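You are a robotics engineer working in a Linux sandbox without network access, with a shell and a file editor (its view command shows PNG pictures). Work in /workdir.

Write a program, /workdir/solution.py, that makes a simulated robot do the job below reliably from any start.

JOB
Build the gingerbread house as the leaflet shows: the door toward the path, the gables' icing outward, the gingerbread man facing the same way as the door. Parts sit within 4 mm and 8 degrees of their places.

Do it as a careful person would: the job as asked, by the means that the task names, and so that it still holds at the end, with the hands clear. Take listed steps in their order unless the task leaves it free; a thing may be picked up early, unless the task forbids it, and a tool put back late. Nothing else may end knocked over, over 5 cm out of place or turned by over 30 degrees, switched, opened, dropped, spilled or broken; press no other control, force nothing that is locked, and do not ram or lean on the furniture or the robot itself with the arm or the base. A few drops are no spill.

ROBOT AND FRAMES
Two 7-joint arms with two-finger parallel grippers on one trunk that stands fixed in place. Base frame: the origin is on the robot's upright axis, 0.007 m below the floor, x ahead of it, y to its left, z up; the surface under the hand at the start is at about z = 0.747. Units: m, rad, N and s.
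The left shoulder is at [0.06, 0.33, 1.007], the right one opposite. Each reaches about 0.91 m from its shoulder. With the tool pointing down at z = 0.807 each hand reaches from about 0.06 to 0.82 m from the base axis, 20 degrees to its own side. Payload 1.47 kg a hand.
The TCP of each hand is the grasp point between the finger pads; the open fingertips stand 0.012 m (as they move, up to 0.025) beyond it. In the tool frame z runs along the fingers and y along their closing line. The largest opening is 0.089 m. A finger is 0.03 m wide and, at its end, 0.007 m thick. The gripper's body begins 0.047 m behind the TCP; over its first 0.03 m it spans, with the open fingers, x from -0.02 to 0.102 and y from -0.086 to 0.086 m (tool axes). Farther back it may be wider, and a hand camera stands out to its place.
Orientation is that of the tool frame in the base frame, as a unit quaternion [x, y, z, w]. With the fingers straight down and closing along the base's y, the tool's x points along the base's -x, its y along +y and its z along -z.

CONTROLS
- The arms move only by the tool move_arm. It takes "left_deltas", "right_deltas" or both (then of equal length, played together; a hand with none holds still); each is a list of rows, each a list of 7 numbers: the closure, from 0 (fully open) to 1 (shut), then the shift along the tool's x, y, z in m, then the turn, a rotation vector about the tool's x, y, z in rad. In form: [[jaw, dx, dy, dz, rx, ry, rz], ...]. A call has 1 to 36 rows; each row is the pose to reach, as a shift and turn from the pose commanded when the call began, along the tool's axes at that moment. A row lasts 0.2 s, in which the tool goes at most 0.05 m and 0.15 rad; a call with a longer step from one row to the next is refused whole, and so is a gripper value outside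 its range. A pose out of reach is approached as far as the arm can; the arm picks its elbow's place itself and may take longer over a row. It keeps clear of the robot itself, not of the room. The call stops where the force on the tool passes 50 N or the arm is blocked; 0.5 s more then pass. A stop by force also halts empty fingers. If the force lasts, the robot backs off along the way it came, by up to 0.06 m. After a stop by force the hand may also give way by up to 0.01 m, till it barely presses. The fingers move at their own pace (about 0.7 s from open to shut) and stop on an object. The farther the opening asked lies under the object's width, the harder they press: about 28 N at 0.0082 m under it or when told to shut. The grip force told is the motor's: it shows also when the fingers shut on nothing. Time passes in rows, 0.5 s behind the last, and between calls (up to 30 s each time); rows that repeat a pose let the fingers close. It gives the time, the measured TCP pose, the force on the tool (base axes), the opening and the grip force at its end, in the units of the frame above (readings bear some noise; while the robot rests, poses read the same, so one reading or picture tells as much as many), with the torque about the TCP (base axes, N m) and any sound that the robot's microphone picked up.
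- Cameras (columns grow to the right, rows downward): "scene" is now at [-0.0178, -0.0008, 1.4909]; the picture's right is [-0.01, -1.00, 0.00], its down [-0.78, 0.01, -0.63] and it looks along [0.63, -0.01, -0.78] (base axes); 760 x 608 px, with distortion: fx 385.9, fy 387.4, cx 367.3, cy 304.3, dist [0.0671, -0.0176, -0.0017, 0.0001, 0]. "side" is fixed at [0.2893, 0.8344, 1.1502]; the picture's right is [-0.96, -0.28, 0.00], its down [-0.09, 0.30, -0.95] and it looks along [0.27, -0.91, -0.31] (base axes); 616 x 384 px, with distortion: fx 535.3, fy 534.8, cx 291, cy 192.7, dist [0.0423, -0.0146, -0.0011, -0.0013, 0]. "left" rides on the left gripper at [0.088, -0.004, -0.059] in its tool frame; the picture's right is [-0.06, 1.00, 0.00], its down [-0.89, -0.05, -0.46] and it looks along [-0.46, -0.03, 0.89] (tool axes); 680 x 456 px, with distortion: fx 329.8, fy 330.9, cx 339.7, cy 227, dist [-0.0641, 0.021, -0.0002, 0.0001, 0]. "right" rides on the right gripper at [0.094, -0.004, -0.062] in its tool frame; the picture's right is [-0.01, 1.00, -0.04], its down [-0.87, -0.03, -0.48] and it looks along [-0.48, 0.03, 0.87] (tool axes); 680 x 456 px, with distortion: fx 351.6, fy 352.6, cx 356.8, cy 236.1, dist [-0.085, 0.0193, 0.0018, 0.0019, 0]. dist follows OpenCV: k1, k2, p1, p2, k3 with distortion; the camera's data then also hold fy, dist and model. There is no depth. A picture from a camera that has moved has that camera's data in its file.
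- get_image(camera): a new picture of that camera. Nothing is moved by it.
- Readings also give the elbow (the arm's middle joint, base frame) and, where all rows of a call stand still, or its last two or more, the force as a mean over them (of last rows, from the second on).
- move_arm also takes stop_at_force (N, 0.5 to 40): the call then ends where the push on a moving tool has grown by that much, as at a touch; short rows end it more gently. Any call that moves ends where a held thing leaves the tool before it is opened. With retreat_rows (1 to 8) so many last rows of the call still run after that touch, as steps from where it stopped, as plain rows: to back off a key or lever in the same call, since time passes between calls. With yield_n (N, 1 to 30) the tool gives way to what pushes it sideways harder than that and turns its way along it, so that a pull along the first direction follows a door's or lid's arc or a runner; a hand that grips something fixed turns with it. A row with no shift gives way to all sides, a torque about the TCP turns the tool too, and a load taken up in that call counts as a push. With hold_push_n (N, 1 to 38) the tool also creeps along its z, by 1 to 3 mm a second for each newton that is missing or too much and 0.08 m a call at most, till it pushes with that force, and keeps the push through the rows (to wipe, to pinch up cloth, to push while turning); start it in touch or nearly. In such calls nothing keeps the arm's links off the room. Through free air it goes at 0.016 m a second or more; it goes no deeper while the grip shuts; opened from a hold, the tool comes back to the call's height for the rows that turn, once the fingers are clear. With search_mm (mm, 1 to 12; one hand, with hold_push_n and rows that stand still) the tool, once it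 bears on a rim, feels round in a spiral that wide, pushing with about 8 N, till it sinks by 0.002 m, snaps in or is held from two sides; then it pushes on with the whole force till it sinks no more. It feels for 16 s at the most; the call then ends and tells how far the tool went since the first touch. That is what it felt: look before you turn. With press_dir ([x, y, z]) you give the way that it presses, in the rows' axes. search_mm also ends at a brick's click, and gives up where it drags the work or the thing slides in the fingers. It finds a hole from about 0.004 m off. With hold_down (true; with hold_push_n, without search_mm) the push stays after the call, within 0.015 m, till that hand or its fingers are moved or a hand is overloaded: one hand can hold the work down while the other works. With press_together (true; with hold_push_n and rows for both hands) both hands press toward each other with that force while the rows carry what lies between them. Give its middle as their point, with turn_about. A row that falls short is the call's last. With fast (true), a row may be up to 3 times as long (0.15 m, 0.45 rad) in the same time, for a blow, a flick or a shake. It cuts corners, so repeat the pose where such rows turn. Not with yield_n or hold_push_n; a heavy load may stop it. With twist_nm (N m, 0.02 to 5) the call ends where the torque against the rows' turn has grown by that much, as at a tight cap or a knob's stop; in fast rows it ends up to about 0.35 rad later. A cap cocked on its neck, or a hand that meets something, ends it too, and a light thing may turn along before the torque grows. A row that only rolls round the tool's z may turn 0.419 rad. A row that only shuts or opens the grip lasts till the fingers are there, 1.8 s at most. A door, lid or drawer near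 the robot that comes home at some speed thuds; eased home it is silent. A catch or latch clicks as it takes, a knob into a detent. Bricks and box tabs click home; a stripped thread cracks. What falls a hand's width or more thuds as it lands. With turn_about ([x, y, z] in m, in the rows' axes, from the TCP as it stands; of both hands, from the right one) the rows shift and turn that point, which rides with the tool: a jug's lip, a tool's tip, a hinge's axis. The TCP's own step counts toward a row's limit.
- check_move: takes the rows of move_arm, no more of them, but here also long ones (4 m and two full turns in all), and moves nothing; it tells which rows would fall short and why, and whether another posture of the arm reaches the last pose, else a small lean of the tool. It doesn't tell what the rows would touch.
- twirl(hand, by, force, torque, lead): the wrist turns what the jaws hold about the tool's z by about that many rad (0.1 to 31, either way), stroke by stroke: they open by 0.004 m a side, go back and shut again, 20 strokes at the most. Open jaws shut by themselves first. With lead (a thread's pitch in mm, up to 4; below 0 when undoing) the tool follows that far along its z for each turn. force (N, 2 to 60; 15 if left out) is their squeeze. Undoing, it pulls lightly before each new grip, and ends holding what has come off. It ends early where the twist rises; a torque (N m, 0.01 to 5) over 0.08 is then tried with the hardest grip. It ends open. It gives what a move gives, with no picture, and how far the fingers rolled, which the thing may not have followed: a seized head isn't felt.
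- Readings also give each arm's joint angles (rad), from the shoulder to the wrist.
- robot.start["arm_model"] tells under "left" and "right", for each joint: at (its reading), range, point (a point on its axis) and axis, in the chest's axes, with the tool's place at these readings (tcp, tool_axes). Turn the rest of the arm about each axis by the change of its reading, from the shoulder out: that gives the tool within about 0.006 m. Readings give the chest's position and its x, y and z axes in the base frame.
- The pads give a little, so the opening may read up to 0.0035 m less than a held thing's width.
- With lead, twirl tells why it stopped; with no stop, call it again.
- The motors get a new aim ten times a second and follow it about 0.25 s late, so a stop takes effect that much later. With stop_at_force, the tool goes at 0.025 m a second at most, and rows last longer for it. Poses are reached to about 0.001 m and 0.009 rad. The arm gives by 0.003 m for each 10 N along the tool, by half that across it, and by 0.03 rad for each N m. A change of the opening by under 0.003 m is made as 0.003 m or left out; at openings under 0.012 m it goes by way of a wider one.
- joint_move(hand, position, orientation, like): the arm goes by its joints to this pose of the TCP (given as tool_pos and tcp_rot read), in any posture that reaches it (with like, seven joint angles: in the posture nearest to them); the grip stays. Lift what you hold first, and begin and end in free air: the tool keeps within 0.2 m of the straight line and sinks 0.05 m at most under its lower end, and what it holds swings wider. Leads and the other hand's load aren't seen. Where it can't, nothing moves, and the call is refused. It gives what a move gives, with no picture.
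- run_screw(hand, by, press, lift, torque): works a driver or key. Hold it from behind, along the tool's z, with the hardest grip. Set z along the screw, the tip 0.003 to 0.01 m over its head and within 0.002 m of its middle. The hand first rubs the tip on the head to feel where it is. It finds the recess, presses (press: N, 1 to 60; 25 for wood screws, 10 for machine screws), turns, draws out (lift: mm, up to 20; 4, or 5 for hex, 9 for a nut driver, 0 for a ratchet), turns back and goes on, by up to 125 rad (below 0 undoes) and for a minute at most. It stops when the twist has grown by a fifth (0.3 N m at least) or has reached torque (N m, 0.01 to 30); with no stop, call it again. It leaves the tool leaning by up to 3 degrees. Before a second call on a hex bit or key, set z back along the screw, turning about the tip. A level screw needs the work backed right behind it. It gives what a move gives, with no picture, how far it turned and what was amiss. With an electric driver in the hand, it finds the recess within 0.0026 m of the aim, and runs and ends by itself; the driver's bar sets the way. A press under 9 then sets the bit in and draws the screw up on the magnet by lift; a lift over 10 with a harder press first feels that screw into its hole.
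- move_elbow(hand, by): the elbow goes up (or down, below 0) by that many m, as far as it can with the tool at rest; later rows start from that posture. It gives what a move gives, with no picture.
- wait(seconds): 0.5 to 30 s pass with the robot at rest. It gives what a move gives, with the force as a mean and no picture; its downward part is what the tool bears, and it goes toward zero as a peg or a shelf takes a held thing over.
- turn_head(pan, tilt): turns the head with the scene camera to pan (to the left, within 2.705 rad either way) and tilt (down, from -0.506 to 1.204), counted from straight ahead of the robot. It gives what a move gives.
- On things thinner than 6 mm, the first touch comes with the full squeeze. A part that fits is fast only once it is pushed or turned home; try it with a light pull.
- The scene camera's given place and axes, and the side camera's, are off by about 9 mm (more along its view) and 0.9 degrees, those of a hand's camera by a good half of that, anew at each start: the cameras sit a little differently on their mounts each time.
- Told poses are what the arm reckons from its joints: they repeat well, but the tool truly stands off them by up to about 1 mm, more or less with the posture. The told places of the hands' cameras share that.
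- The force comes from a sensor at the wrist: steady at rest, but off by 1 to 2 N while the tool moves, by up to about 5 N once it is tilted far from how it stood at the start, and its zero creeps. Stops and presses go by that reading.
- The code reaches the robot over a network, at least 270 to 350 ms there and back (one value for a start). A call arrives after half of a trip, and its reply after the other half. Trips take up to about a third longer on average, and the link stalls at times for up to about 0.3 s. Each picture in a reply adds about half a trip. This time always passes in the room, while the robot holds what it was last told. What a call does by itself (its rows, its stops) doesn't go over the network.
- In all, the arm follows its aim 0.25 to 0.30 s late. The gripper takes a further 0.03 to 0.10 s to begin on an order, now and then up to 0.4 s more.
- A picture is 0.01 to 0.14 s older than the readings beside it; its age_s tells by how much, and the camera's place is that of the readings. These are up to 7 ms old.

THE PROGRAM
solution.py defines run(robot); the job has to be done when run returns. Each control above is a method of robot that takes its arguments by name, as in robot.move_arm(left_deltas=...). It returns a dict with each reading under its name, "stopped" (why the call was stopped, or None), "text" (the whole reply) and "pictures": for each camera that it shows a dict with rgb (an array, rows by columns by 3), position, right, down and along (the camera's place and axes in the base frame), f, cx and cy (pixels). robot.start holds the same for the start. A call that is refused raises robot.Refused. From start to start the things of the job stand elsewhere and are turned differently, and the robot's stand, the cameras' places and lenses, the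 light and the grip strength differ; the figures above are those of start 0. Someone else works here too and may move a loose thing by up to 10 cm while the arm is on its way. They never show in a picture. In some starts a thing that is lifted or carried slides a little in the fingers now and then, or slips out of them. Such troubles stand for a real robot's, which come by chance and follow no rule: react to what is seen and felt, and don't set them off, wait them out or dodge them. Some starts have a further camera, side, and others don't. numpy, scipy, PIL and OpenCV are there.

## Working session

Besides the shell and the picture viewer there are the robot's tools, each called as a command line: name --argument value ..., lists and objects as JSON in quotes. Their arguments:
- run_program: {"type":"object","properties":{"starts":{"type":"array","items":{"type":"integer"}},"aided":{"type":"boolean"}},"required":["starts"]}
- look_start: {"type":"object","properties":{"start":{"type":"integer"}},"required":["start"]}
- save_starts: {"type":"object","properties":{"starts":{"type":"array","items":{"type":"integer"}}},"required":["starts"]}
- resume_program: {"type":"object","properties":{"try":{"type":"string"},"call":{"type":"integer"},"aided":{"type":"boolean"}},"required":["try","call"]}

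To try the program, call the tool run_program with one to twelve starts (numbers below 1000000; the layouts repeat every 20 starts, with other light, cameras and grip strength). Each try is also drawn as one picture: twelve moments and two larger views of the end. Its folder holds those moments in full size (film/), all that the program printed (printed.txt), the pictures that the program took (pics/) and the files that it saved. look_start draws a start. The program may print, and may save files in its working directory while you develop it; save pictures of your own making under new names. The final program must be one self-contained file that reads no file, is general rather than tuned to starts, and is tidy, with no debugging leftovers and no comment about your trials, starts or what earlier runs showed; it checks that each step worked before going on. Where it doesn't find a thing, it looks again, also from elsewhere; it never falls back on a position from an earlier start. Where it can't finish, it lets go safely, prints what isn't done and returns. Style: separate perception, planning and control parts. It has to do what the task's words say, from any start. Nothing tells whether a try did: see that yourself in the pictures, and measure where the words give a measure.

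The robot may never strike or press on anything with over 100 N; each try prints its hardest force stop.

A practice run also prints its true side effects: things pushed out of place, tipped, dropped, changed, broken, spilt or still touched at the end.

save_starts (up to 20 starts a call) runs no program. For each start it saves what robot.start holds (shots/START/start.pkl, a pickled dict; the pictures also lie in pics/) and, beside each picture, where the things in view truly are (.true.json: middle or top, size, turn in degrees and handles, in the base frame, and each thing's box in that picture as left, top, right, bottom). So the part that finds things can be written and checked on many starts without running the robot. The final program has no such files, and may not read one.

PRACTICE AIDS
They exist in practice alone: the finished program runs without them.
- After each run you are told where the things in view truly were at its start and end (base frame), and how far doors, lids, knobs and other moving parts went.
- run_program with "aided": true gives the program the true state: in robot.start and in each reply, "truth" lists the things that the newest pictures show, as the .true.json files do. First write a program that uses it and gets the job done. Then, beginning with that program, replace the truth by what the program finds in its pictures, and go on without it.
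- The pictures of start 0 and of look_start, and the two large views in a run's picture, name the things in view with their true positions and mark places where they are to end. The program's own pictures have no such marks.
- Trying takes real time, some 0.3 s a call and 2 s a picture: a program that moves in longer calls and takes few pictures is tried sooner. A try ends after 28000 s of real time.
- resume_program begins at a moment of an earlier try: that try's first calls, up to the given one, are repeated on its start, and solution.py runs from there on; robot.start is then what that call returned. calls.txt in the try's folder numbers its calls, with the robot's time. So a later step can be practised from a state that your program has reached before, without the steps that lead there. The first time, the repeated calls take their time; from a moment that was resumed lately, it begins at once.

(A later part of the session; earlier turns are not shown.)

View /workdir/pics/leaf14.png

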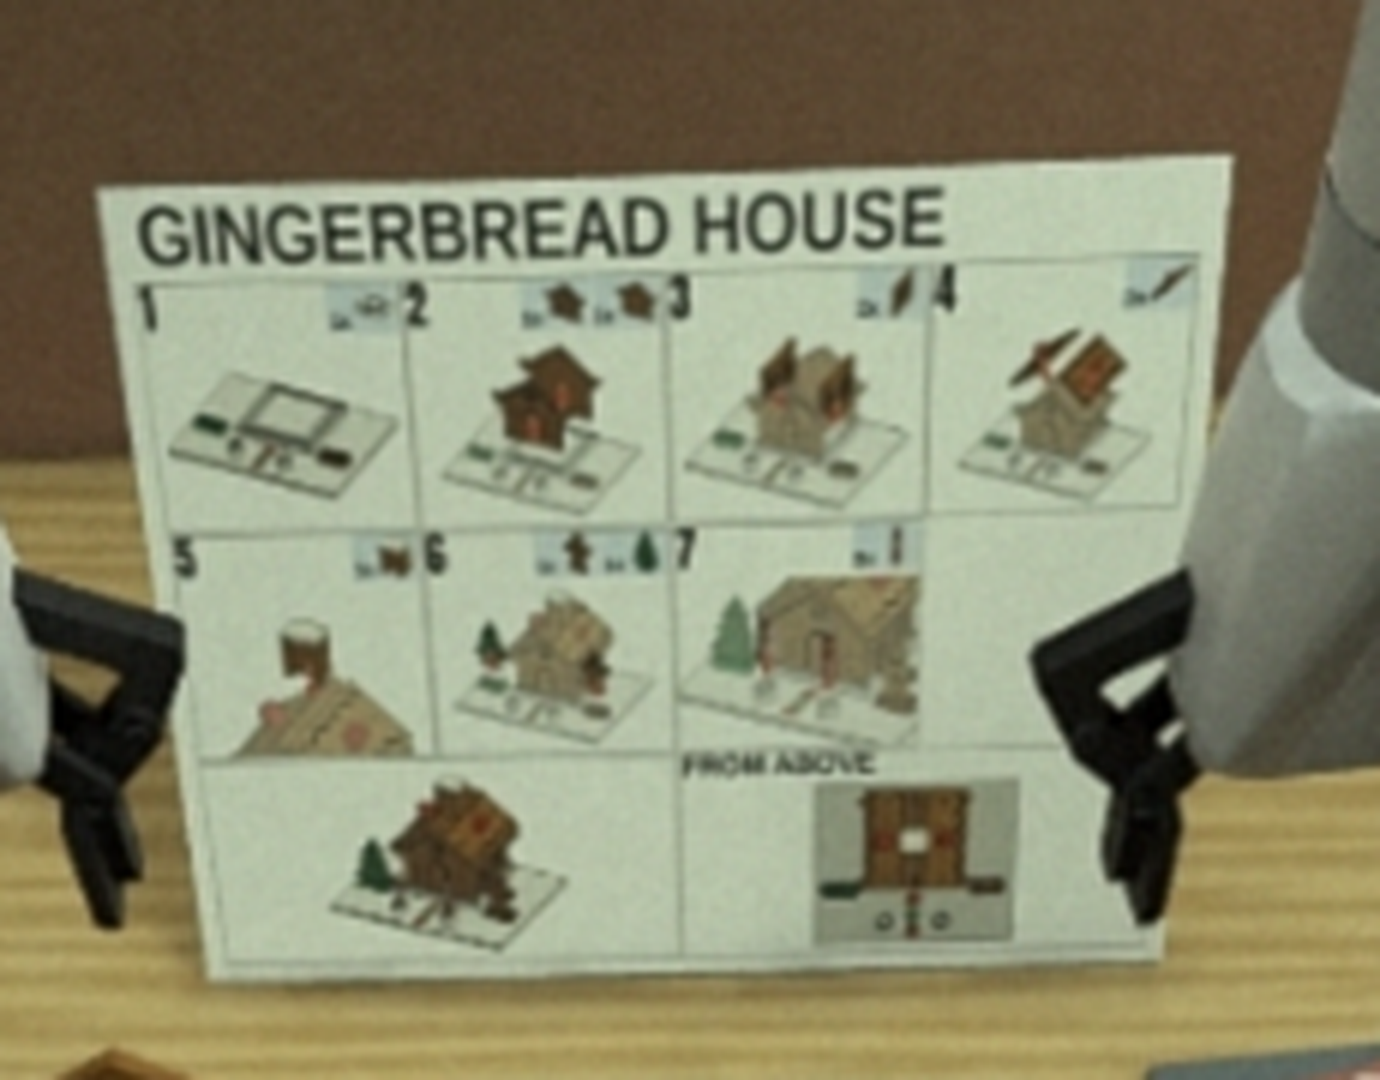

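```bash
cd /workdir; mkdir -p dev; cat > dev/base.py <<'E'
import numpy as np, cv2, time, pickle
from scipy.spatial.transform import Rotation as Rot
def Rz(a): return Rot.from_rotvec([0,0,a]).as_matrix()
def Ry(a): return Rot.from_rotvec([0,a,0]).as_matrix()
def Rx(a): return Rot.from_rotvec([a,0,0]).as_matrix()
DOWN=np.diag([-1.,1,-1])
D=np.radians
class Arm:
    def __init__(s,robot,side):
        s.r=robot;s.side=side;s.jaw=0.;s.take(robot.start)
    def take(s,rep):
        s.rep=rep
        s.p=np.array(rep[s.side+'_tool_pos']);s.R=Rot.from_quat(rep[s.side+'_tcp_rot']).as_matrix()
        s.q=np.array(rep[s.side+'_joint angles'])
    def go(s,p,R=None,jaw=None,step=0.04,turn=0.13,**kw):
        R=s.R if R is None else R
        if jaw is not None: s.jaw=jaw
        while True:
            d=s.R.T@(np.array(p)-s.p); w=Rot.from_matrix(s.R.T@R).as_rotvec()
            n=max(1,int(np.ceil(max(np.linalg.norm(d)/step,np.linalg.norm(w)/turn))))
            rows=[[s.jaw,*map(float,d*(i+1)/n),*map(float,w*(i+1)/n)] for i in range(min(n,36))]
            rep=s.r.move_arm(**{s.side+'_deltas':rows},**kw); s.take(rep)
            if n<=36 or rep['stopped']: break
        print(s.side,'go',np.round(p,4),'->',s.p,'rot err',np.round(Rot.from_matrix(s.R.T@R).as_rotvec(),4),'q',s.q,rep['stopped'],list(rep['pictures']),'t',rep['time'])
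        return rep
E
cat dev/base.py > solution.py; cat >> solution.py <<'E'
def run(robot):
    L=Arm(robot,'left');R=Arm(robot,'right')
    print([m for m in dir(robot) if not m.startswith('_')])
    print(robot.start.keys())
    T={t['name']:t for t in robot.start['truth']} if isinstance(robot.start['truth'],list) else None
    print(robot.start['truth'])
    rep=L.go([0.35,0.45,1.1],DOWN)
    print(rep['text'])
    # leaflet
    rep=R.go([0.60,0.0,0.93],Ry(D(-35))@DOWN)
    rep=robot.get_image(camera='right'); print(rep['text'],rep.keys())
    for y in (0.09,-0.09):
        for z,x in ((0.97,0.68),(0.88,0.63)):
            R.go([x,y,z],Ry(D(-35))@DOWN); robot.get_image(camera='right')
    R.go([0.516,-0.011,0.95],DOWN); robot.get_image(camera='right')
    R.go([0.516,-0.011,0.85],DOWN); robot.get_image(camera='right')
    R.go([0.516,-0.011,0.85],Ry(D(27))@DOWN); robot.get_image(camera='right')
    R.go([0.50,-0.29,0.95],DOWN); robot.get_image(camera='right')
    R.go([0.42,-0.29,0.85],DOWN); robot.get_image(camera='right')
    R.go([0.57,-0.29,0.85],DOWN); robot.get_image(camera='right')
    R.go([0.35,-0.45,1.1],DOWN)
    L.go([0.42,0.22,0.98],DOWN); robot.get_image(camera='left')
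    L.go([0.32,0.21,0.88],DOWN); robot.get_image(camera='left')
    L.go([0.45,0.22,0.90],DOWN); robot.get_image(camera='left')
    L.go([0.45,0.22,0.93],Rz(D(90))@DOWN); robot.get_image(camera='left')
    L.go([0.35,0.45,1.1],DOWN)
    robot.get_image(camera='scene')
E
```

```text
(no output)
```

run_program --starts '[9]' --aided true

```text
start 9: the program ran to its end; ended at 50 s after 34 calls; force stops 0; side effects: none; picture: runs/003_start9/film.png
truly, at the start (base frame, m): house base middle [0.516, -0.011, 0.743], turned -94.0 degrees; door gable middle [0.467, 0.232, 0.793], turned 99.0 degrees; window gable middle [0.507, 0.231, 0.793], turned 90.0 degrees; side wall middle [0.356, 0.215, 0.774], turned 99.0 degrees; roof panel middle [0.417, -0.262, 0.754], turned 87.0 degrees; side wall middle [0.392, 0.212, 0.774], turned 102.0 degrees; roof panel middle [0.593, -0.267, 0.754], turned -110.0 degrees; gingerbread chimney middle [0.384, -0.346, 0.761], turned 111.0 degrees; gingerbread tree middle [0.31, 0.165, 0.777], turned 100.0 degrees; gingerbread man middle [0.297, 0.248, 0.774], turned -81.0 degrees; peppermint stick middle [0.48, -0.346, 0.768], turned 24.0 degrees; peppermint stick middle [0.559, -0.352, 0.768], turned 125.0 degrees; gingerbread board middle [0.417, 0.224, 0.741], turned -81.0 degrees; roof board middle [0.491, -0.287, 0.743], turned -84.0 degrees; gingerbread leaflet middle [0.773, 0.0, 0.864], turned -90.0 degrees
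truly, at the end (base frame, m): house base middle [0.516, -0.011, 0.743], turned -94.0 degrees; door gable middle [0.467, 0.232, 0.793], turned 99.0 degrees; window gable middle [0.507, 0.231, 0.793], turned 90.0 degrees; side wall middle [0.356, 0.215, 0.774], turned 99.0 degrees; roof panel middle [0.417, -0.262, 0.754], turned 87.0 degrees; side wall middle [0.392, 0.212, 0.774], turned 102.0 degrees; roof panel middle [0.593, -0.267, 0.754], turned -110.0 degrees; gingerbread chimney middle [0.384, -0.346, 0.761], turned 111.0 degrees; gingerbread tree middle [0.31, 0.165, 0.777], turned 100.0 degrees; gingerbread man middle [0.297, 0.248, 0.774], turned -81.0 degrees; peppermint stick middle [0.48, -0.346, 0.768], turned 24.0 degrees; peppermint stick middle [0.559, -0.352, 0.768], turned 125.0 degrees; roof board middle [0.491, -0.287, 0.743], turned -84.0 degrees; gingerbread board middle [0.417, 0.224, 0.741], turned -81.0 degrees
t go [0.68 0.09 0.97] -> [0.6798 0.0913 0.9692] rot err [0.     0.0004 0.    ] q [ 0.986  0.714 -0.456  1.302 -0.138  0.7   -2.353] None [] t 6.4
right go [0.63 0.09 0.88] -> [0.6304 0.089  0.8798] rot err [0.0025 0.0029 0.0013] q [ 1.133  0.702 -0.536  1.623 -0.197  0.442 -2.197] None [] t 8.4
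right go [ 0.68 -0.09  0.97] -> [ 0.6788 -0.088   0.9704] rot err [0.0025 0.0029 0.0013] q [ 0.874  0.367 -0.513  1.85  -0.176  0.41  -2.56 ] None [] t 11.6
right go [ 0.63 -0.09  0.88] -> [ 0.6299 -0.0908  0.8803] rot err [-0.0037  0.0029 -0.0051] q [ 0.997  0.408 -0.611  2.103 -0.325  0.154 -2.335] None [] t 13.5
right go [ 0.516 -0.011  0.95 ] -> [ 0.5166 -0.0108  0.9503] rot err [-0.004 -0.006  0.004] q [ 0.887  0.323 -0.319  1.691  0.11   1.152 -2.609] None [] t 16.0
right go [ 0.516 -0.011  0.85 ] -> [ 0.516  -0.0112  0.8511] rot err [0.002 0.002 0.002] q [ 0.895  0.433 -0.319  1.841  0.169  0.894 -2.646] None [] t 18.6
right go [ 0.516 -0.011  0.85 ] -> [ 0.5161 -0.0112  0.8474] rot err [ 0.0024  0.0007 -0.0015] q [ 0.644  0.775 -0.202  1.262  0.349  1.552 -2.756] None [] t 21.5
right go [ 0.5  -0.29  0.95] -> [ 0.5002 -0.289   0.9522] rot err [-0.002 -0.006  0.   ] q [ 0.543 -0.079 -0.44   2.162 -0.04   1.054 -3.018] None [] t 25.1
right go [ 0.42 -0.29  0.85] -> [ 0.4204 -0.2907  0.8494] rot err [-0.002  0.006  0.   ] q [ 0.522 -0.182 -0.419  2.595 -0.115  0.71  -2.944] None [] t 27.4
right go [ 0.57 -0.29  0.85] -> [ 0.5696 -0.2906  0.8513] rot err [-0.002  0.004 -0.002] q [ 7.500e-02  2.780e-01  3.000e-03  2.042e+00 -5.000e-03  8.190e-01
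 -3.060e+00] None [] t 30.5
right go [ 0.35 -0.45  1.1 ] -> [ 0.352  -0.4497  1.0989] rot err [ 0.    -0.004 -0.002] q [-2.208  0.944  2.398  2.107 -0.593  1.791 -2.845] None [] t 34.9
left go [0.42 0.22 0.98] -> [0.4205 0.2207 0.9785] rot err [ 0.004 -0.004  0.   ] q [ 1.239 -0.485 -0.82   2.313 -0.375  1.204 -2.52 ] None [] t 37.1
left go [0.32 0.21 0.88] -> [0.32   0.21   0.8802] rot err [0.    0.002 0.   ] q [ 1.112 -0.665 -0.689  2.77  -0.496  0.976 -2.313] None [] t 39.2
left go [0.45 0.22 0.9 ] -> [0.4508 0.2197 0.9004] rot err [ 0.002  0.002 -0.002] q [ 1.351 -0.251 -1.044  2.374 -0.276  0.913 -2.651] None [] t 41.5
left go [0.45 0.22 0.93] -> [0.4491 0.22   0.9298] rot err [-0.0014  0.0014  0.0057] q [ 1.082 -0.244 -0.771  2.335 -0.204  0.991 -1.126] None [] t 45.3
left go [0.35 0.45 1.1 ] -> [0.3513 0.4507 1.0993] rot err [-0.006  0.002 -0.004] q [ 1.033 -1.028 -0.754  2.096 -0.653  1.854 -2.777] None [] t 49.2
```

```bash
cd /workdir/runs/003_start9; ls . pics film; head -c 7000 printed.txt; cat calls.txt | head -50
```

```text
.:
calls.txt
film
film.png
pics
printed.txt
solution.py

film:
00_0s.png
01_6s.png
02_12s.png
03_12s.png
04_19s.png
05_25s.png
06_30s.png
07_37s.png
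08_45s.png
09_45s.png
10_50s.png
11_50s.png

pics:
000_left.json
000_left.png
000_right.json
000_right.png
000_scene.json
000_scene.png
000_side.json
000_side.png
003_right.json
003_right.png
006_right.json
006_right.png
008_right.json
008_right.png
011_right.json
011_right.png
013_right.json
013_right.png
015_right.json
015_right.png
018_right.json
018_right.png
020_right.json
020_right.png
023_right.json
023_right.png
025_right.json
025_right.png
028_right.json
028_right.png
032_left.json
032_left.png
034_left.json
034_left.png
036_left.json
036_left.png
039_left.json
039_left.png
041_scene.json
041_scene.png
['Refused', 'start']
dict_keys(['stopped', 'text', 'time', 'left_tool_pos', 'left_tcp_rot', 'left_wrist_force', 'left_ft_torque', 'left_width', 'left_gripper_force', 'left_joint angles', 'left_elbow', 'right_tool_pos', 'right_tcp_rot', 'right_wrist_force', 'right_ft_torque', 'right_width', 'right_gripper_force', 'right_joint angles', 'right_elbow', 'chest position', 'chest axes', 'head pan, tilt', 'truth', 'pictures', 'arm_model'])
[{'name': 'house base', 'centre': [0.516, -0.011, 0.743], 'size': [0.25, 0.2, 0.024], 'yaw': -94.0, 'tilt': 0, 'foot_top_z': [0.731, 0.755]}, {'name': 'door gable', 'centre': [0.467, 0.232, 0.793], 'size': [0.14, 0.008, 0.105], 'yaw': 99.0, 'tilt': 0, 'foot_top_z': [0.74, 0.845]}, {'name': 'window gable', 'centre': [0.507, 0.231, 0.793], 'size': [0.14, 0.008, 0.105], 'yaw': 90.0, 'tilt': 0, 'foot_top_z': [0.74, 0.845]}, {'name': 'side wall', 'centre': [0.356, 0.215, 0.774], 'size': [0.088, 0.008, 0.068], 'yaw': 99.0, 'tilt': 0, 'foot_top_z': [0.74, 0.808]}, {'name': 'roof panel', 'centre': [0.417, -0.262, 0.754], 'size': [0.071, 0.124, 0.027], 'yaw': 87.0, 'tilt': 0, 'foot_top_z': [0.74, 0.767]}, {'name': 'side wall', 'centre': [0.392,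 0.212, 0.774], 'size': [0.088, 0.008, 0.068], 'yaw': 102.0, 'tilt': 0, 'foot_top_z': [0.74, 0.808]}, {'name': 'roof panel', 'centre': [0.593, -0.267, 0.754], 'size': [0.071, 0.124, 0.027], 'yaw': -110.0, 'tilt': 0, 'foot_top_z': [0.74, 0.767]}, {'name': 'gingerbread chimney', 'centre': [0.384, -0.346, 0.761], 'size': [0.033, 0.027, 0.041], 'yaw': 111.0, 'tilt': 0, 'foot_top_z': [0.74, 0.781]}, {'name': 'gingerbread tree', 'centre': [0.31, 0.165, 0.777], 'size': [0.054, 0.008, 0.074], 'yaw': 100.0, 'tilt': 0, 'foot_top_z': [0.74, 0.814]}, {'name': 'gingerbread man', 'centre': [0.297, 0.248, 0.774], 'size': [0.048, 0.008, 0.068], 'yaw': -81.0, 'tilt': 0, 'foot_top_z': [0.74, 0.808]}, {'name': 'peppermint stick', 'centre': [0.48, -0.346, 0.768], 'size': [0.012, 0.012, 0.055], 'yaw': 24.0, 'tilt': 0, 'foot_top_z': [0.74, 0.795]}, {'name': 'peppermint stick', 'centre': [0.559, -0.352, 0.768], 'size': [0.012, 0.012, 0.055], 'yaw': 125.0, 'tilt': 0, 'foot_top_z': [0.74, 0.795]}, {'name': 'gingerbread board', 'centre': [0.417, 0.224, 0.741], 'size': [0.15, 0.27, 0.02], 'yaw': -81.0, 'tilt': 0, 'foot_top_z': [0.731, 0.751]}, {'name': 'roof board', 'centre': [0.491, -0.287, 0.743], 'size': [0.19, 0.29, 0.023], 'yaw': -84.0, 'tilt': 0, 'foot_top_z': [0.731, 0.754]}, {'name': 'gingerbread leaflet', 'centre': [0.773, 0.0, 0.864], 'size': [0.42, 0.193, 0.265], 'yaw': -90.0, 'tilt': 0, 'foot_top_z': [0.731, 0.996]}]
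left go [0.35 0.45 1.1 ] -> [0.3499 0.4501 1.0994] rot err [-0.004  0.002 -0.002] q [ 0.833 -0.892 -0.716  2.122 -0.543  1.74  -2.913] None [] t 2.1
time: 2.1
left_tool_pos: [0.3499, 0.4501, 1.0994]
left_tcp_rot: [0.001, 1.0, -0.002, 0.001]
left_wrist_force: [0.0, -0.2, -0.3]
left_ft_torque: [0.01, 0.0, 0.0]
left_width: 0.0888
left_gripper_force: 0.0
left_joint angles: [0.833, -0.892, -0.716, 2.122, -0.543, 1.74, -2.913]
left_elbow: [-0.051, 0.5031, 1.2222]
right_tool_pos: [0.4295, -0.1735, 1.0526]
right_tcp_rot: [0.0, 1.0, -0.001, 0.0]
right_wrist_force: [0.1, 0.1, -0.1]
right_ft_torque: [-0.01, 0.01, 0.0]
right_width: 0.0888
right_gripper_force: 0.0
right_joint angles: [1.148, -0.339, -0.635, 2.063, -0.204, 1.361, -2.557]
right_elbow: [0.065, -0.395, 1.2969]
left joints allow a turn about the tool's z of: [1.047, -6.283]
chest position: [-0.0, -0.0001, 1.007]
chest axes: [[1.0, 0.0, -0.0001], [0.0, 1.0, 0.0001], [0.0001, -0.0001, 1.0]]
head pan, tilt: [-0.066, 0.976]
right go [0.6  0.   0.93] -> [ 0.6002 -0.0014  0.931 ] rot err [ 0.0013 -0.0059 -0.0025] q [ 1.203  0.375 -0.651  1.965 -0.33   0.396 -2.222] None [] t 4.3
taken dict_keys(['stopped', 'text', 'taken', 'truth', 'pictures'])
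right go [0.68 0.09 0.97] -> [0.6798 0.0913 0.9692] rot err [0.     0.0004 0.    ] q [ 0.986  0.714 -0.456  1.302 -0.138  0.7   -2.353] None [] t 6.4
right go [0.63 0.09 0.88] -> [0.6304 0.089  0.8798] rot err [0.0025 0.0029 0.0013] q [ 1.133  0.702 -0.536  1.623 -0.197  0.442 -2.197] None [] t 8.4
right go [ 0.68 -0.09  0.97] -> [ 0.6788 -0.088   0.9704] rot err [0.0025 0.0029 0.0013] q [ 0.874  0.367 -0.513  1.85  -0.176  0.41  -2.56 ] None [] t 11.6
right go [ 0.63 -0.09  0.88] -> [ 0.6299 -0.0908  0.8803] rot err [-0.0037  0.0029 -0.0051] q [ 0.997  0.408 -0.611  2.103 -0.325  0.154 -2.335] None [] t 13.5
right go [ 0.516 -0.011  0.95 ] -> [ 0.5166 -0.0108  0.9503] rot err [-0.004 -0.006  0.004] q [ 0.887  0.323 -0.319  1.691  0.11   1.152 -2.609] None [] t 16.0
right go [ 0.516 -0.011  0.85 ] -> [ 0.516  -0.0112  0.8511] rot err [0.002 0.002 0.002] q [ 0.895  0.433 -0.319  1.841  0.169  0.894 -2.646] None [] t 18.6
right go [ 0.516 -0.011  0.85 ] -> [ 0.5161 -0.0112  0.8474] rot err [ 0.0024  0.0007 -0.0015] q [ 0.644  0.775 -0.202  1.262  0.349  1.552 -2.756] None [] t 21.5
right go [ 0.5  -0.29  0.95] -> [ 0.5002 -0.289   0.9522] rot err [-0.002 -0.006  0.   ] q [ 0.543 -0.079 -0.44   2.162 -0.04   1.054 -3.018] None [] t 25.1
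right go [ 0.42 -0.29  0.85] -> [ 0.4204 -0.2907  0.8494] rot err [-0.002  0.006  0.   ] q [ 0.522 -0.182 -0.419  2.595 -0.115  0.71  -2.944] None [] t 27.4
right go [ 0.57 -0.29  0.85] -> [ 0.5696 -0.2906  0.8513] rot err [-0.002  0.004 -0.002] q [ 7.500e-02  2.780e-01  3.000e-03  2.042e+00 -5.000e-03  8.190e-01
 -3.060e+00] None [] t 30.5
right go [ 0.35 -0.45  1.1 ] -> [ 0.352  -0.4497  1.0989] rot err [ 0.    -0.004 -0.002] q [-2.208  0.944  2.398  2.107 -0.593  1.791 -2.845] None [] t 34.9
left go [0.42 0.22 0.98] -> [0.4205 0.2207 0.9785] rot err [ 0.004 -0.004  0.   ] q [ 1.239 -0.485 -0.82   2.313 -0.375  1.204 -2.52 ] None [] t 37.1
left go [0.32 0.21 0.88] -> [0.32   0.21   0.8802] rot err [0.    0.002 0.   ] q [ 1.112 -0.665 -0.689  2.77  -0.496  0.976 -2.313] None [] t 39.2
left go [0.45 0.22 0.9 ] -> [0.4508 0.2197 0.9004] rot err [ 0.002  0.002 -0.002] q [ 1.351 -0.251 -1.044  2.374 -0.276  0.913 -2.651] None [] t 41.5
left go [0.45 0.22 0.93] -> [0.4491 0.22   0.9298] rot err [-0.0014  0.0014  0.0057] q [ 1.082 -0.244 -0.771  2.335 -0.204  0.991 -1.126] None [] t 45.3
left go [0.35 0.45 1.1 ] -> [0.3513 0.4507 1.0993] rot err [-0.006  0.002 -0.004] q [ 1.033 -1.028 -0.754  2.096 -0.653  1.854 -2.777] None [] t 49.2
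1 2.1 s move_arm
2 4.3 s move_arm
3 4.6 s get_image
4 6.4 s move_arm
5 6.7 s get_image
6 8.4 s move_arm
7 8.7 s get_image
8 11.6 s move_arm
9 12.0 s get_image
10 13.5 s move_arm
11 13.8 s get_image
12 16.0 s move_arm
13 16.3 s get_image
14 18.6 s move_arm
15 18.9 s get_image
16 21.5 s move_arm
17 21.8 s get_image
18 25.1 s move_arm
19 25.4 s get_image
20 27.4 s move_arm
21 27.6 s get_image
22 30.5 s move_arm
23 30.8 s get_image
24 34.9 s move_arm
25 37.1 s move_arm
26 37.5 s get_image
27 39.2 s move_arm
28 39.5 s get_image
29 41.5 s move_arm
30 41.8 s get_image
31 45.3 s move_arm
32 45.6 s get_image
33 49.2 s move_arm
34 49.5 s get_image
```

```bash
cd /workdir; cat > dev/sheet.py <<'E'
import sys
from PIL import Image, ImageDraw
def sheet(files,out,cols=2,scale=1.0,rot=0,crop=None):
    ims=[Image.open(f).convert('RGB') for f in files]
    if crop: ims=[i.crop(crop) for i in ims]
    ims=[i.rotate(rot).resize((int(i.width*scale),int(i.height*scale)),Image.LANCZOS) for i in ims]
    w=max(i.width for i in ims);h=max(i.height for i in ims)
    W=Image.new('RGB',(w*cols,h*((len(ims)+cols-1)//cols)))
    for k,(i,f) in enumerate(zip(ims,files)):
        ImageDraw.Draw(i).text((3,3),'/'.join(f.split('/')[-3:]),fill=(255,255,0))
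        W.paste(i,((k%cols)*w,(k//cols)*h))
    W.save(out)
if __name__=='__main__':
    sheet(sys.argv[5:],sys.argv[1],int(sys.argv[2]),float(sys.argv[3]),int(sys.argv[4]))
E
P=runs/003_start9/pics; python3 dev/sheet.py pics/a.png 2 1.4 180 $P/006_right.png $P/011_right.png $P/008_right.png $P/013_right.png;  python3 dev/sheet.py pics/b.png 2 1.4 180 $P/015_right.png $P/018_right.png $P/020_right.png $P/023_right.png $P/025_right.png $P/028_right.png; python3 dev/sheet.py pics/c.png 2 1.4 180 $P/03*_left.png
```

```text
(no output)
```

View /workdir/pics/a.png

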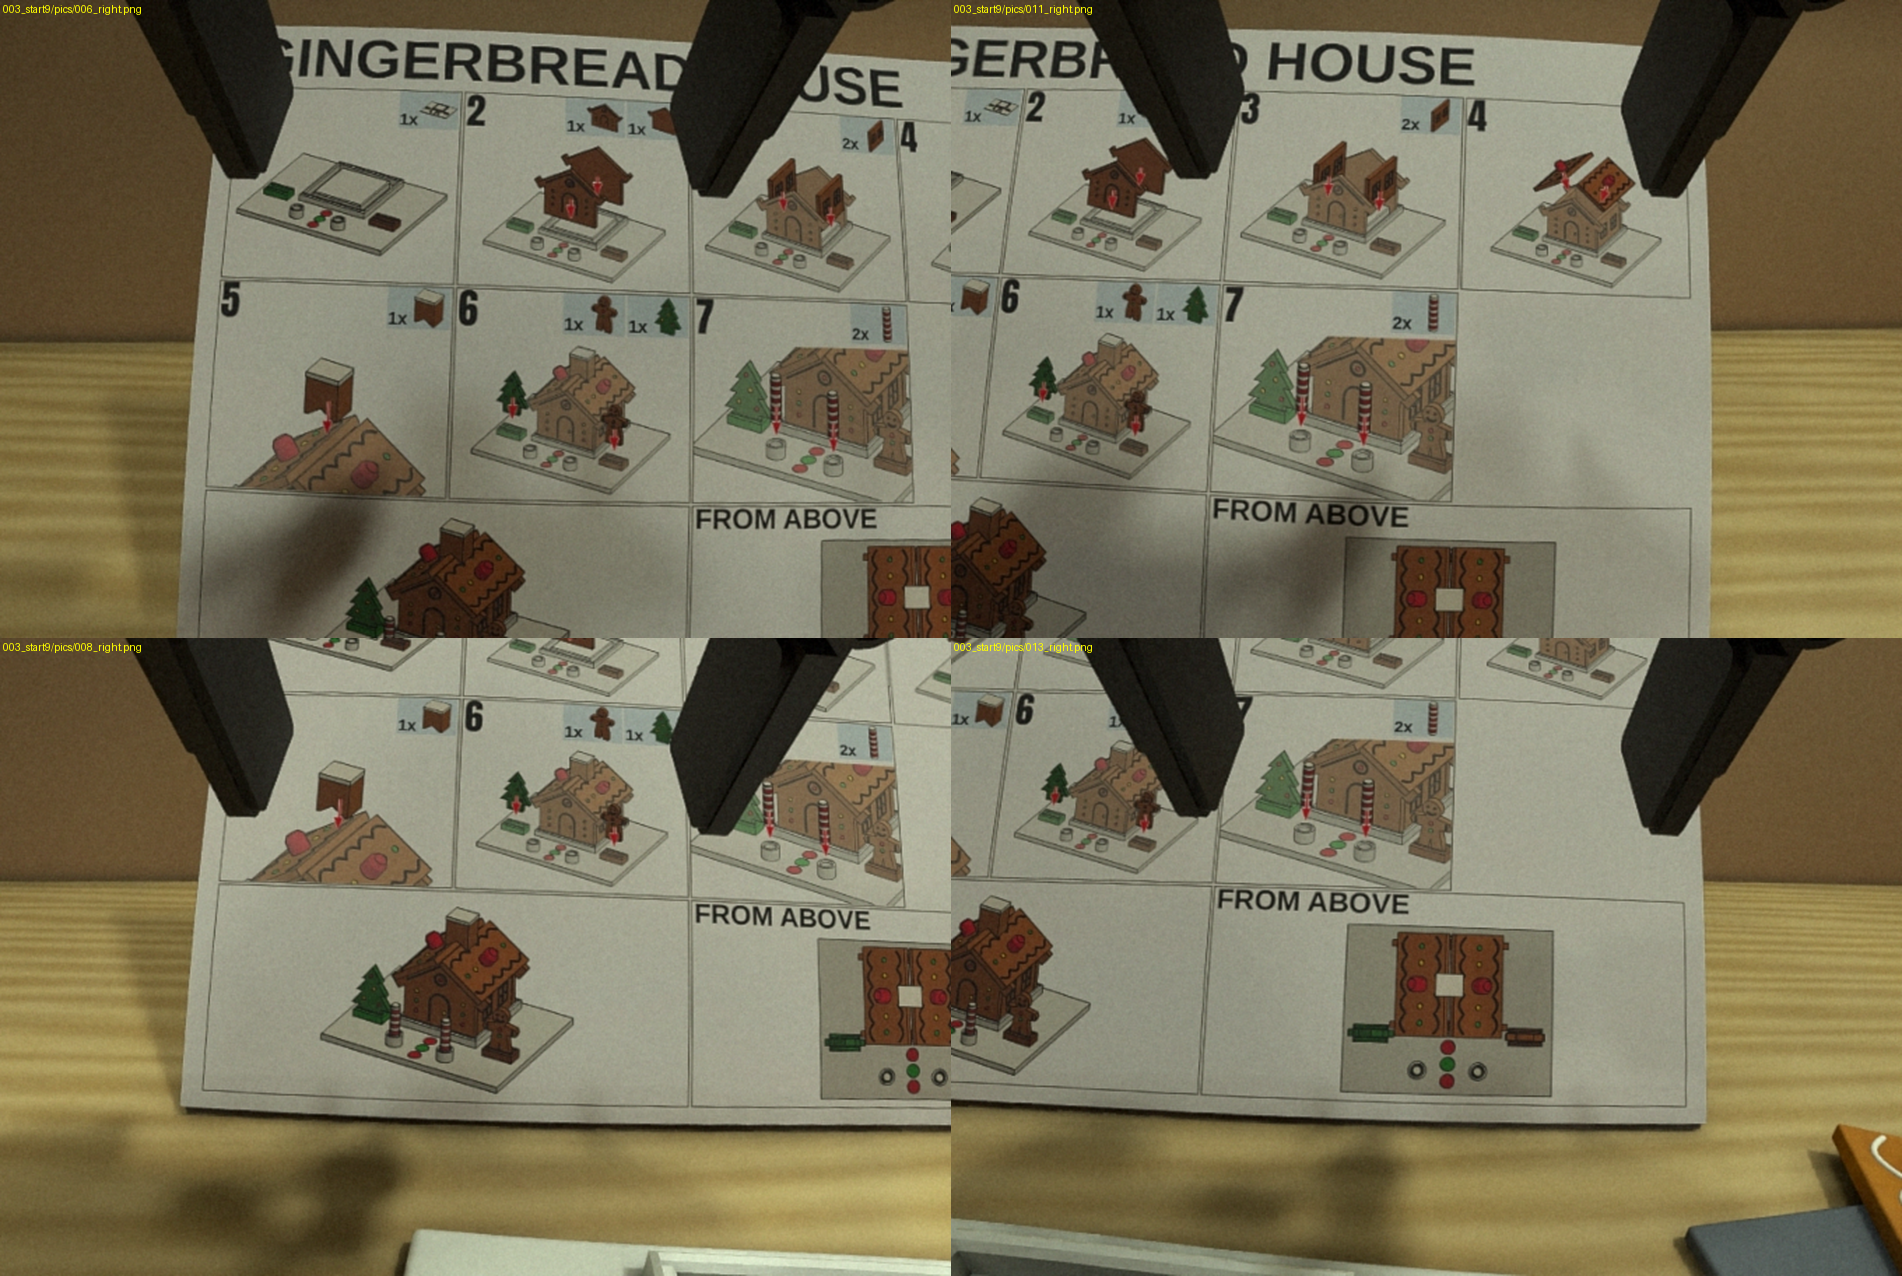

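View /workdir/pics/b.png

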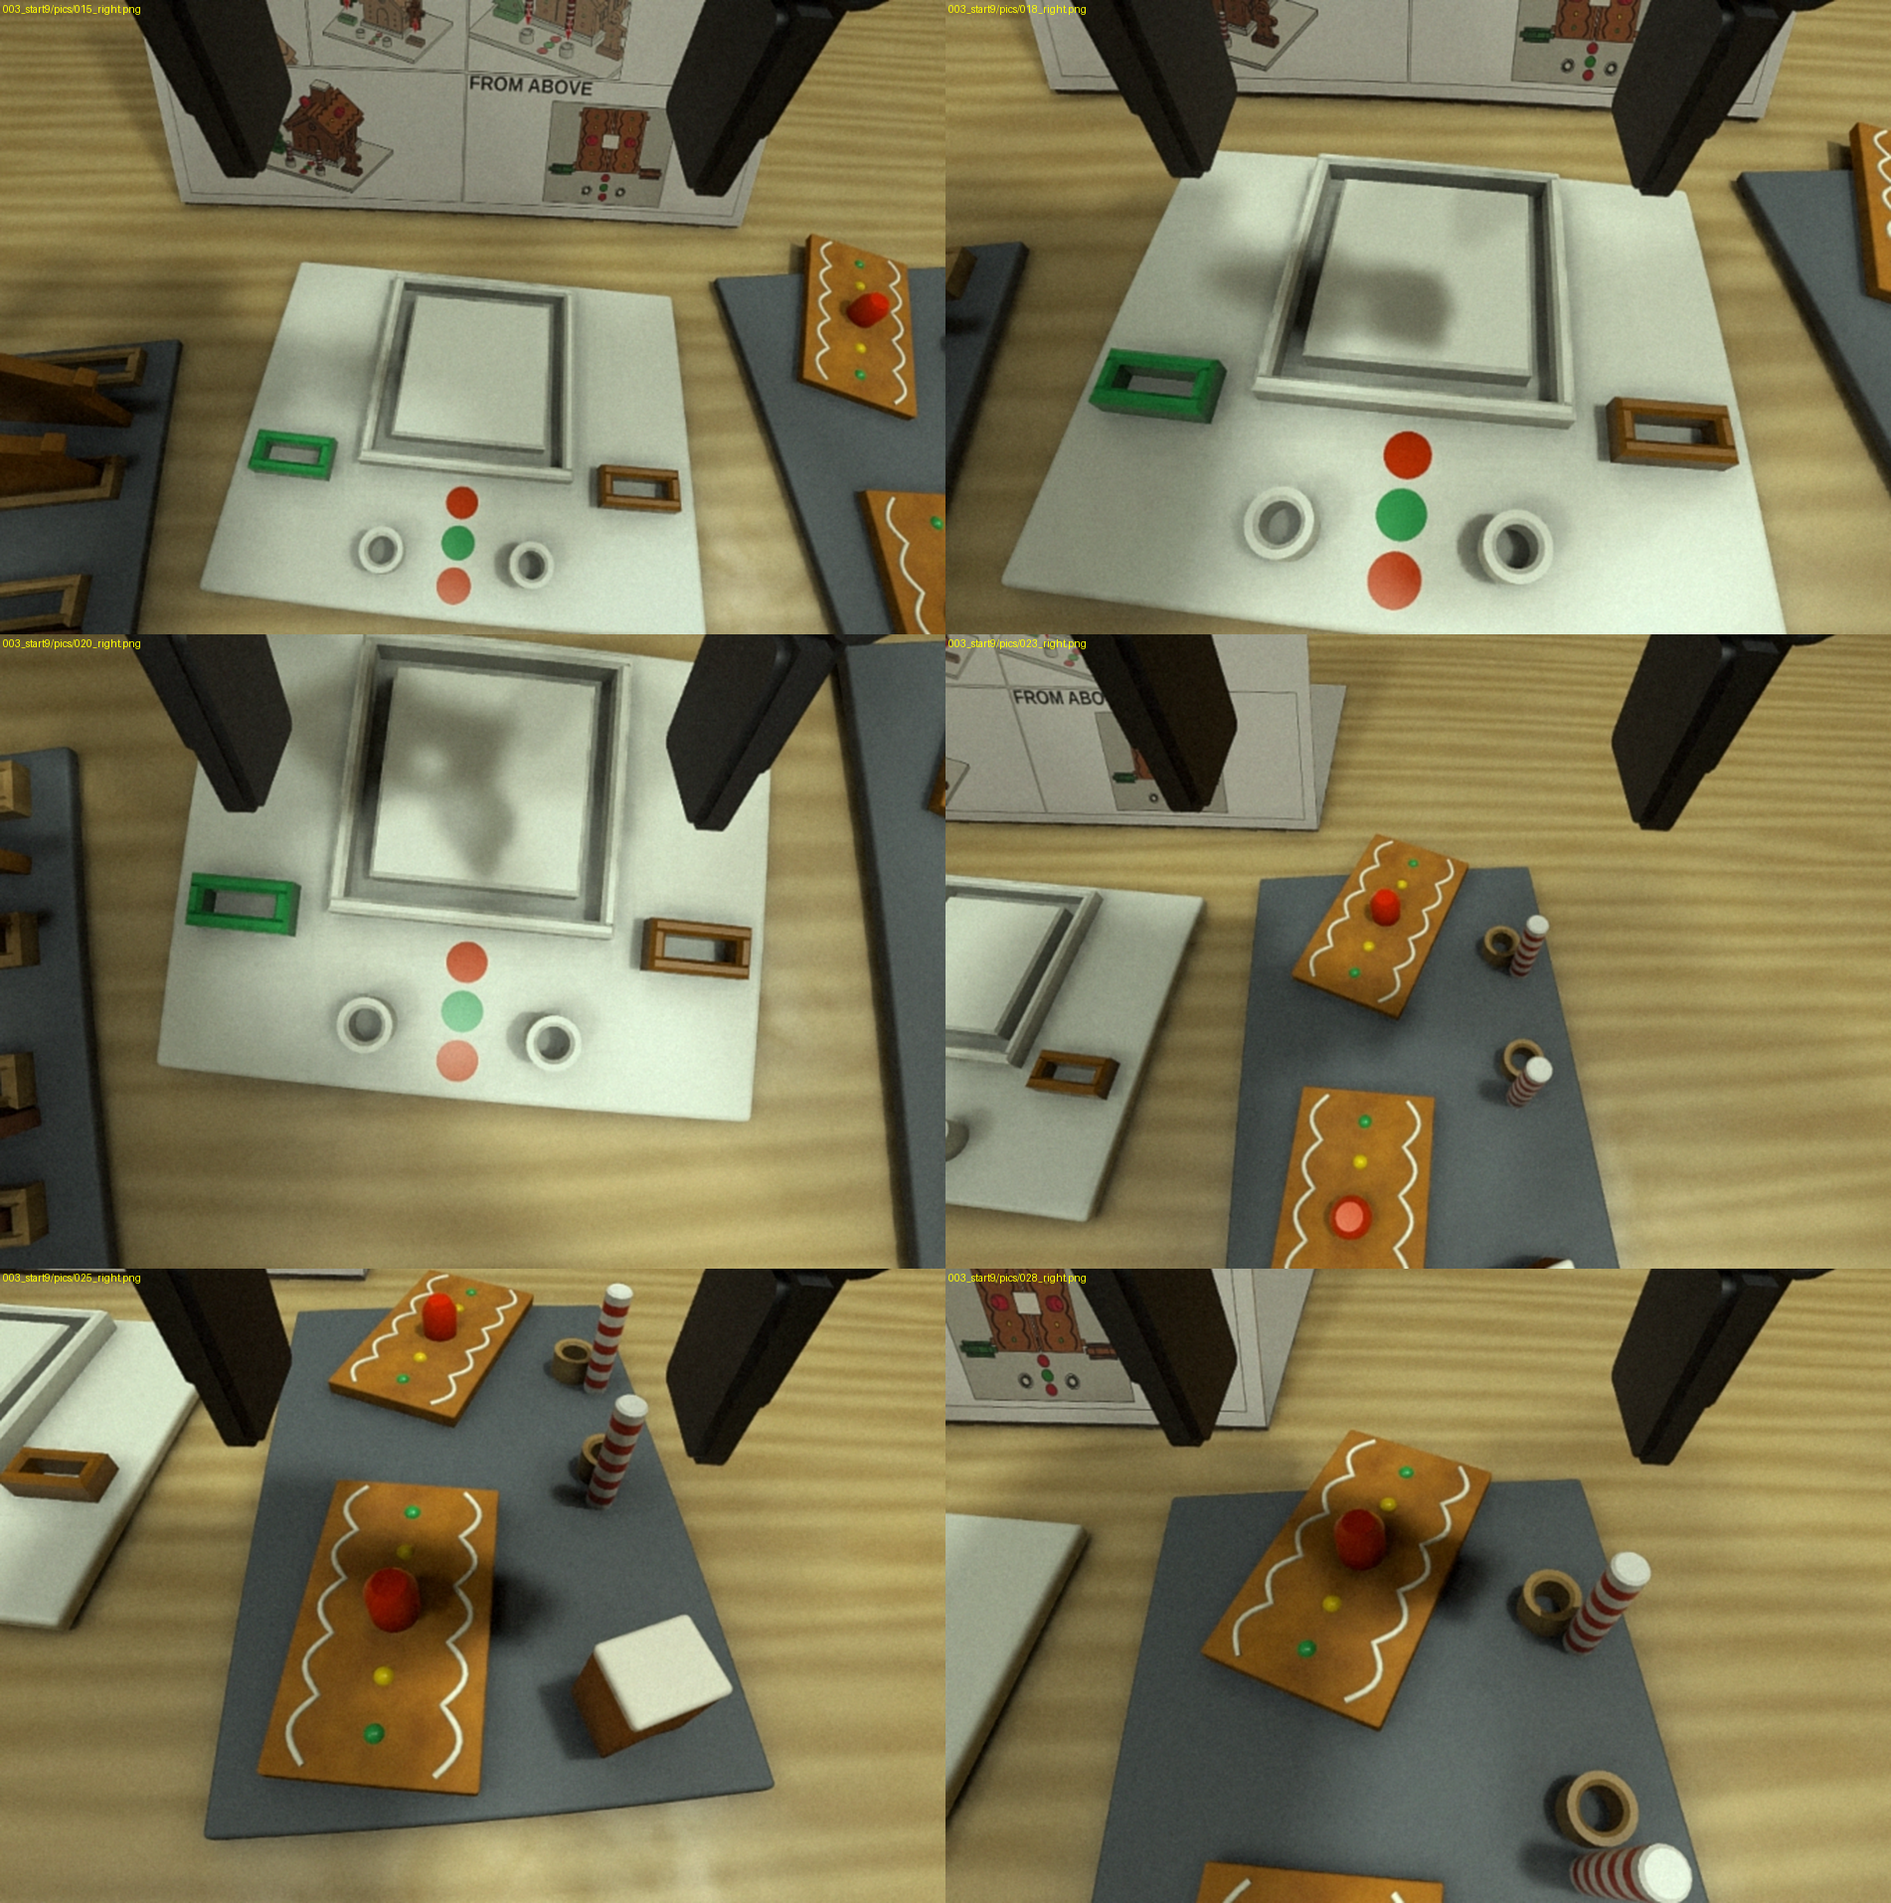

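View /workdir/pics/c.png

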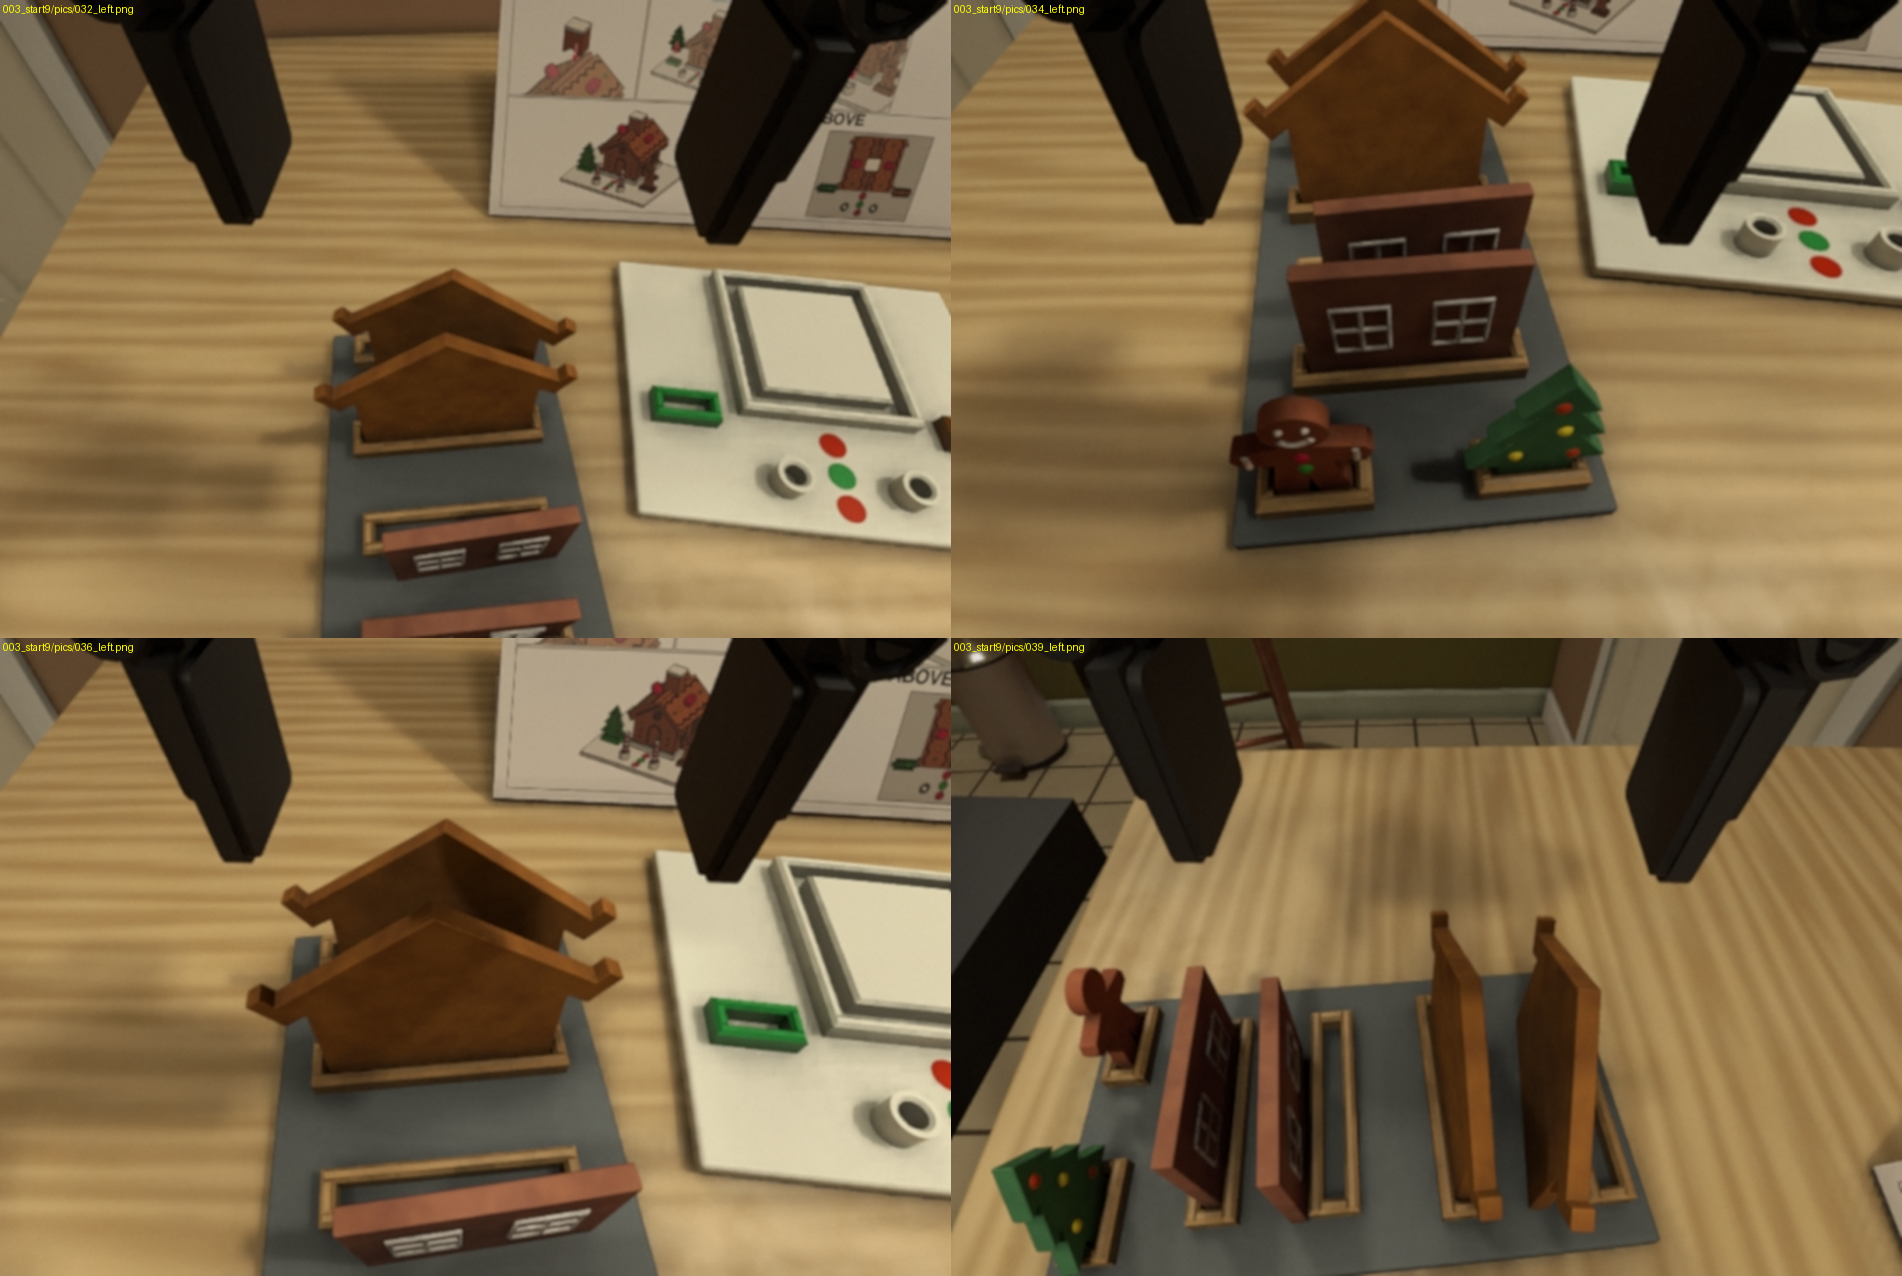

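```bash
cd /workdir; cat dev/base.py > solution.py; cat >> solution.py <<'E'
def run(robot):
    L=Arm(robot,'left');R=Arm(robot,'right')
    shots=[]
    def snap(a,tag,cam=None):
        robot.wait(seconds=0.5)
        rep=robot.wait(seconds=0.5)
        cam=cam or a.side
        pic=robot.get_image(camera=cam)['pictures'][cam]
        shots.append(dict(tag=tag,cam=cam,pic=pic,rep={k:v for k,v in rep.items() if k!='pictures'}))
    def view(a,t,yaw,tilt,d,tag):
        Rt=Rz(D(yaw))@Ry(D(tilt))@DOWN
        ray=np.array([-0.30,0,0.954]); cam=np.array([0.09,0,-0.06])
        p=np.array(t)-Rt@(cam+ray*d)
        a.go(p,Rt); snap(a,tag)
    L.go([0.40,0.45,1.05],Rz(D(30))@DOWN)
    b=[0.516,-0.011,0.74]
    for yaw,tilt,d in [(0,0,.26),(0,-20,.22),(-45,15,.22),(-90,0,.25),(-90,-25,.2),(-135,0,.2),(-180,0,.26),(-225,15,.22),(-270,0,.25),(-270,-20,.22),(-180,10,.22),(-90,15,.22)]:
        view(R,b,yaw,tilt,d,'base')
    for t in ([0.555,-0.011,0.74],[0.47,-0.1,0.74],[0.47,0.08,0.74],[0.45,-0.01,0.74]):
        view(R,t,-90,10,0.15,'base'); view(R,t,-10,10,0.15,'base')
    R.go([0.45,-0.1,0.95],Rz(D(-30))@DOWN)
    for yaw,tilt,d in [(-30,0,.2),(-30,-35,.17),(-90,0,.2),(-90,-35,.19),(-160,0,.2),(-160,-30,.2),(-250,0,.2),(-250,-40,.19),(-290,-40,.19),(-180,0,.25)]:
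        view(R,[0.42,-0.31,0.755],yaw,tilt,d,'roof')
    R.go([0.45,-0.30,1.0],Rz(D(-90))@DOWN)
    R.go([0.40,-0.45,1.05],Rz(D(-30))@DOWN)
    for yaw,tilt,d in [(0,0,.27),(0,-20,.27),(45,0,.27),(90,0,.25),(135,0,.27),(180,0,.27),(180,-20,.26),(225,0,.27),(270,0,.25),(270,-25,.25),(180,0,.3)]:
        view(L,[0.45,0.225,0.775],yaw,tilt,d,'rack')
    for yaw,tilt,d in [(90,0,.22),(45,-20,.22),(0,-35,.2),(0,-10,.2)]:
        view(L,[0.31,0.21,0.775],yaw,tilt,d,'figs')
    L.go([0.42,0.25,1.05],Rz(D(20))@DOWN)
    # the gripper as the other hand sees it
    R.go([0.42,-0.15,1.05],Rz(D(-90))@DOWN)
    R.go([0.42,-0.10,1.1],Rz(D(-270))@Ry(D(0))@DOWN) if False else None
    for jaw in (0,0.6,0.9):
        L.go([0.40,0.30,1.0],Rz(D(0))@DOWN,jaw=jaw); snap(L,'grip');snap(L,'grip','side')
        L.go([0.40,0.40,1.0],Rz(D(90))@DOWN,jaw=jaw); snap(L,'grip','side')
        L.go([0.40,0.50,1.0],Rz(D(15))@DOWN,jaw=jaw); snap(L,'grip','side')
    pickle.dump(shots,open('shots.pkl','wb'))
E
```

```text
(no output)
```

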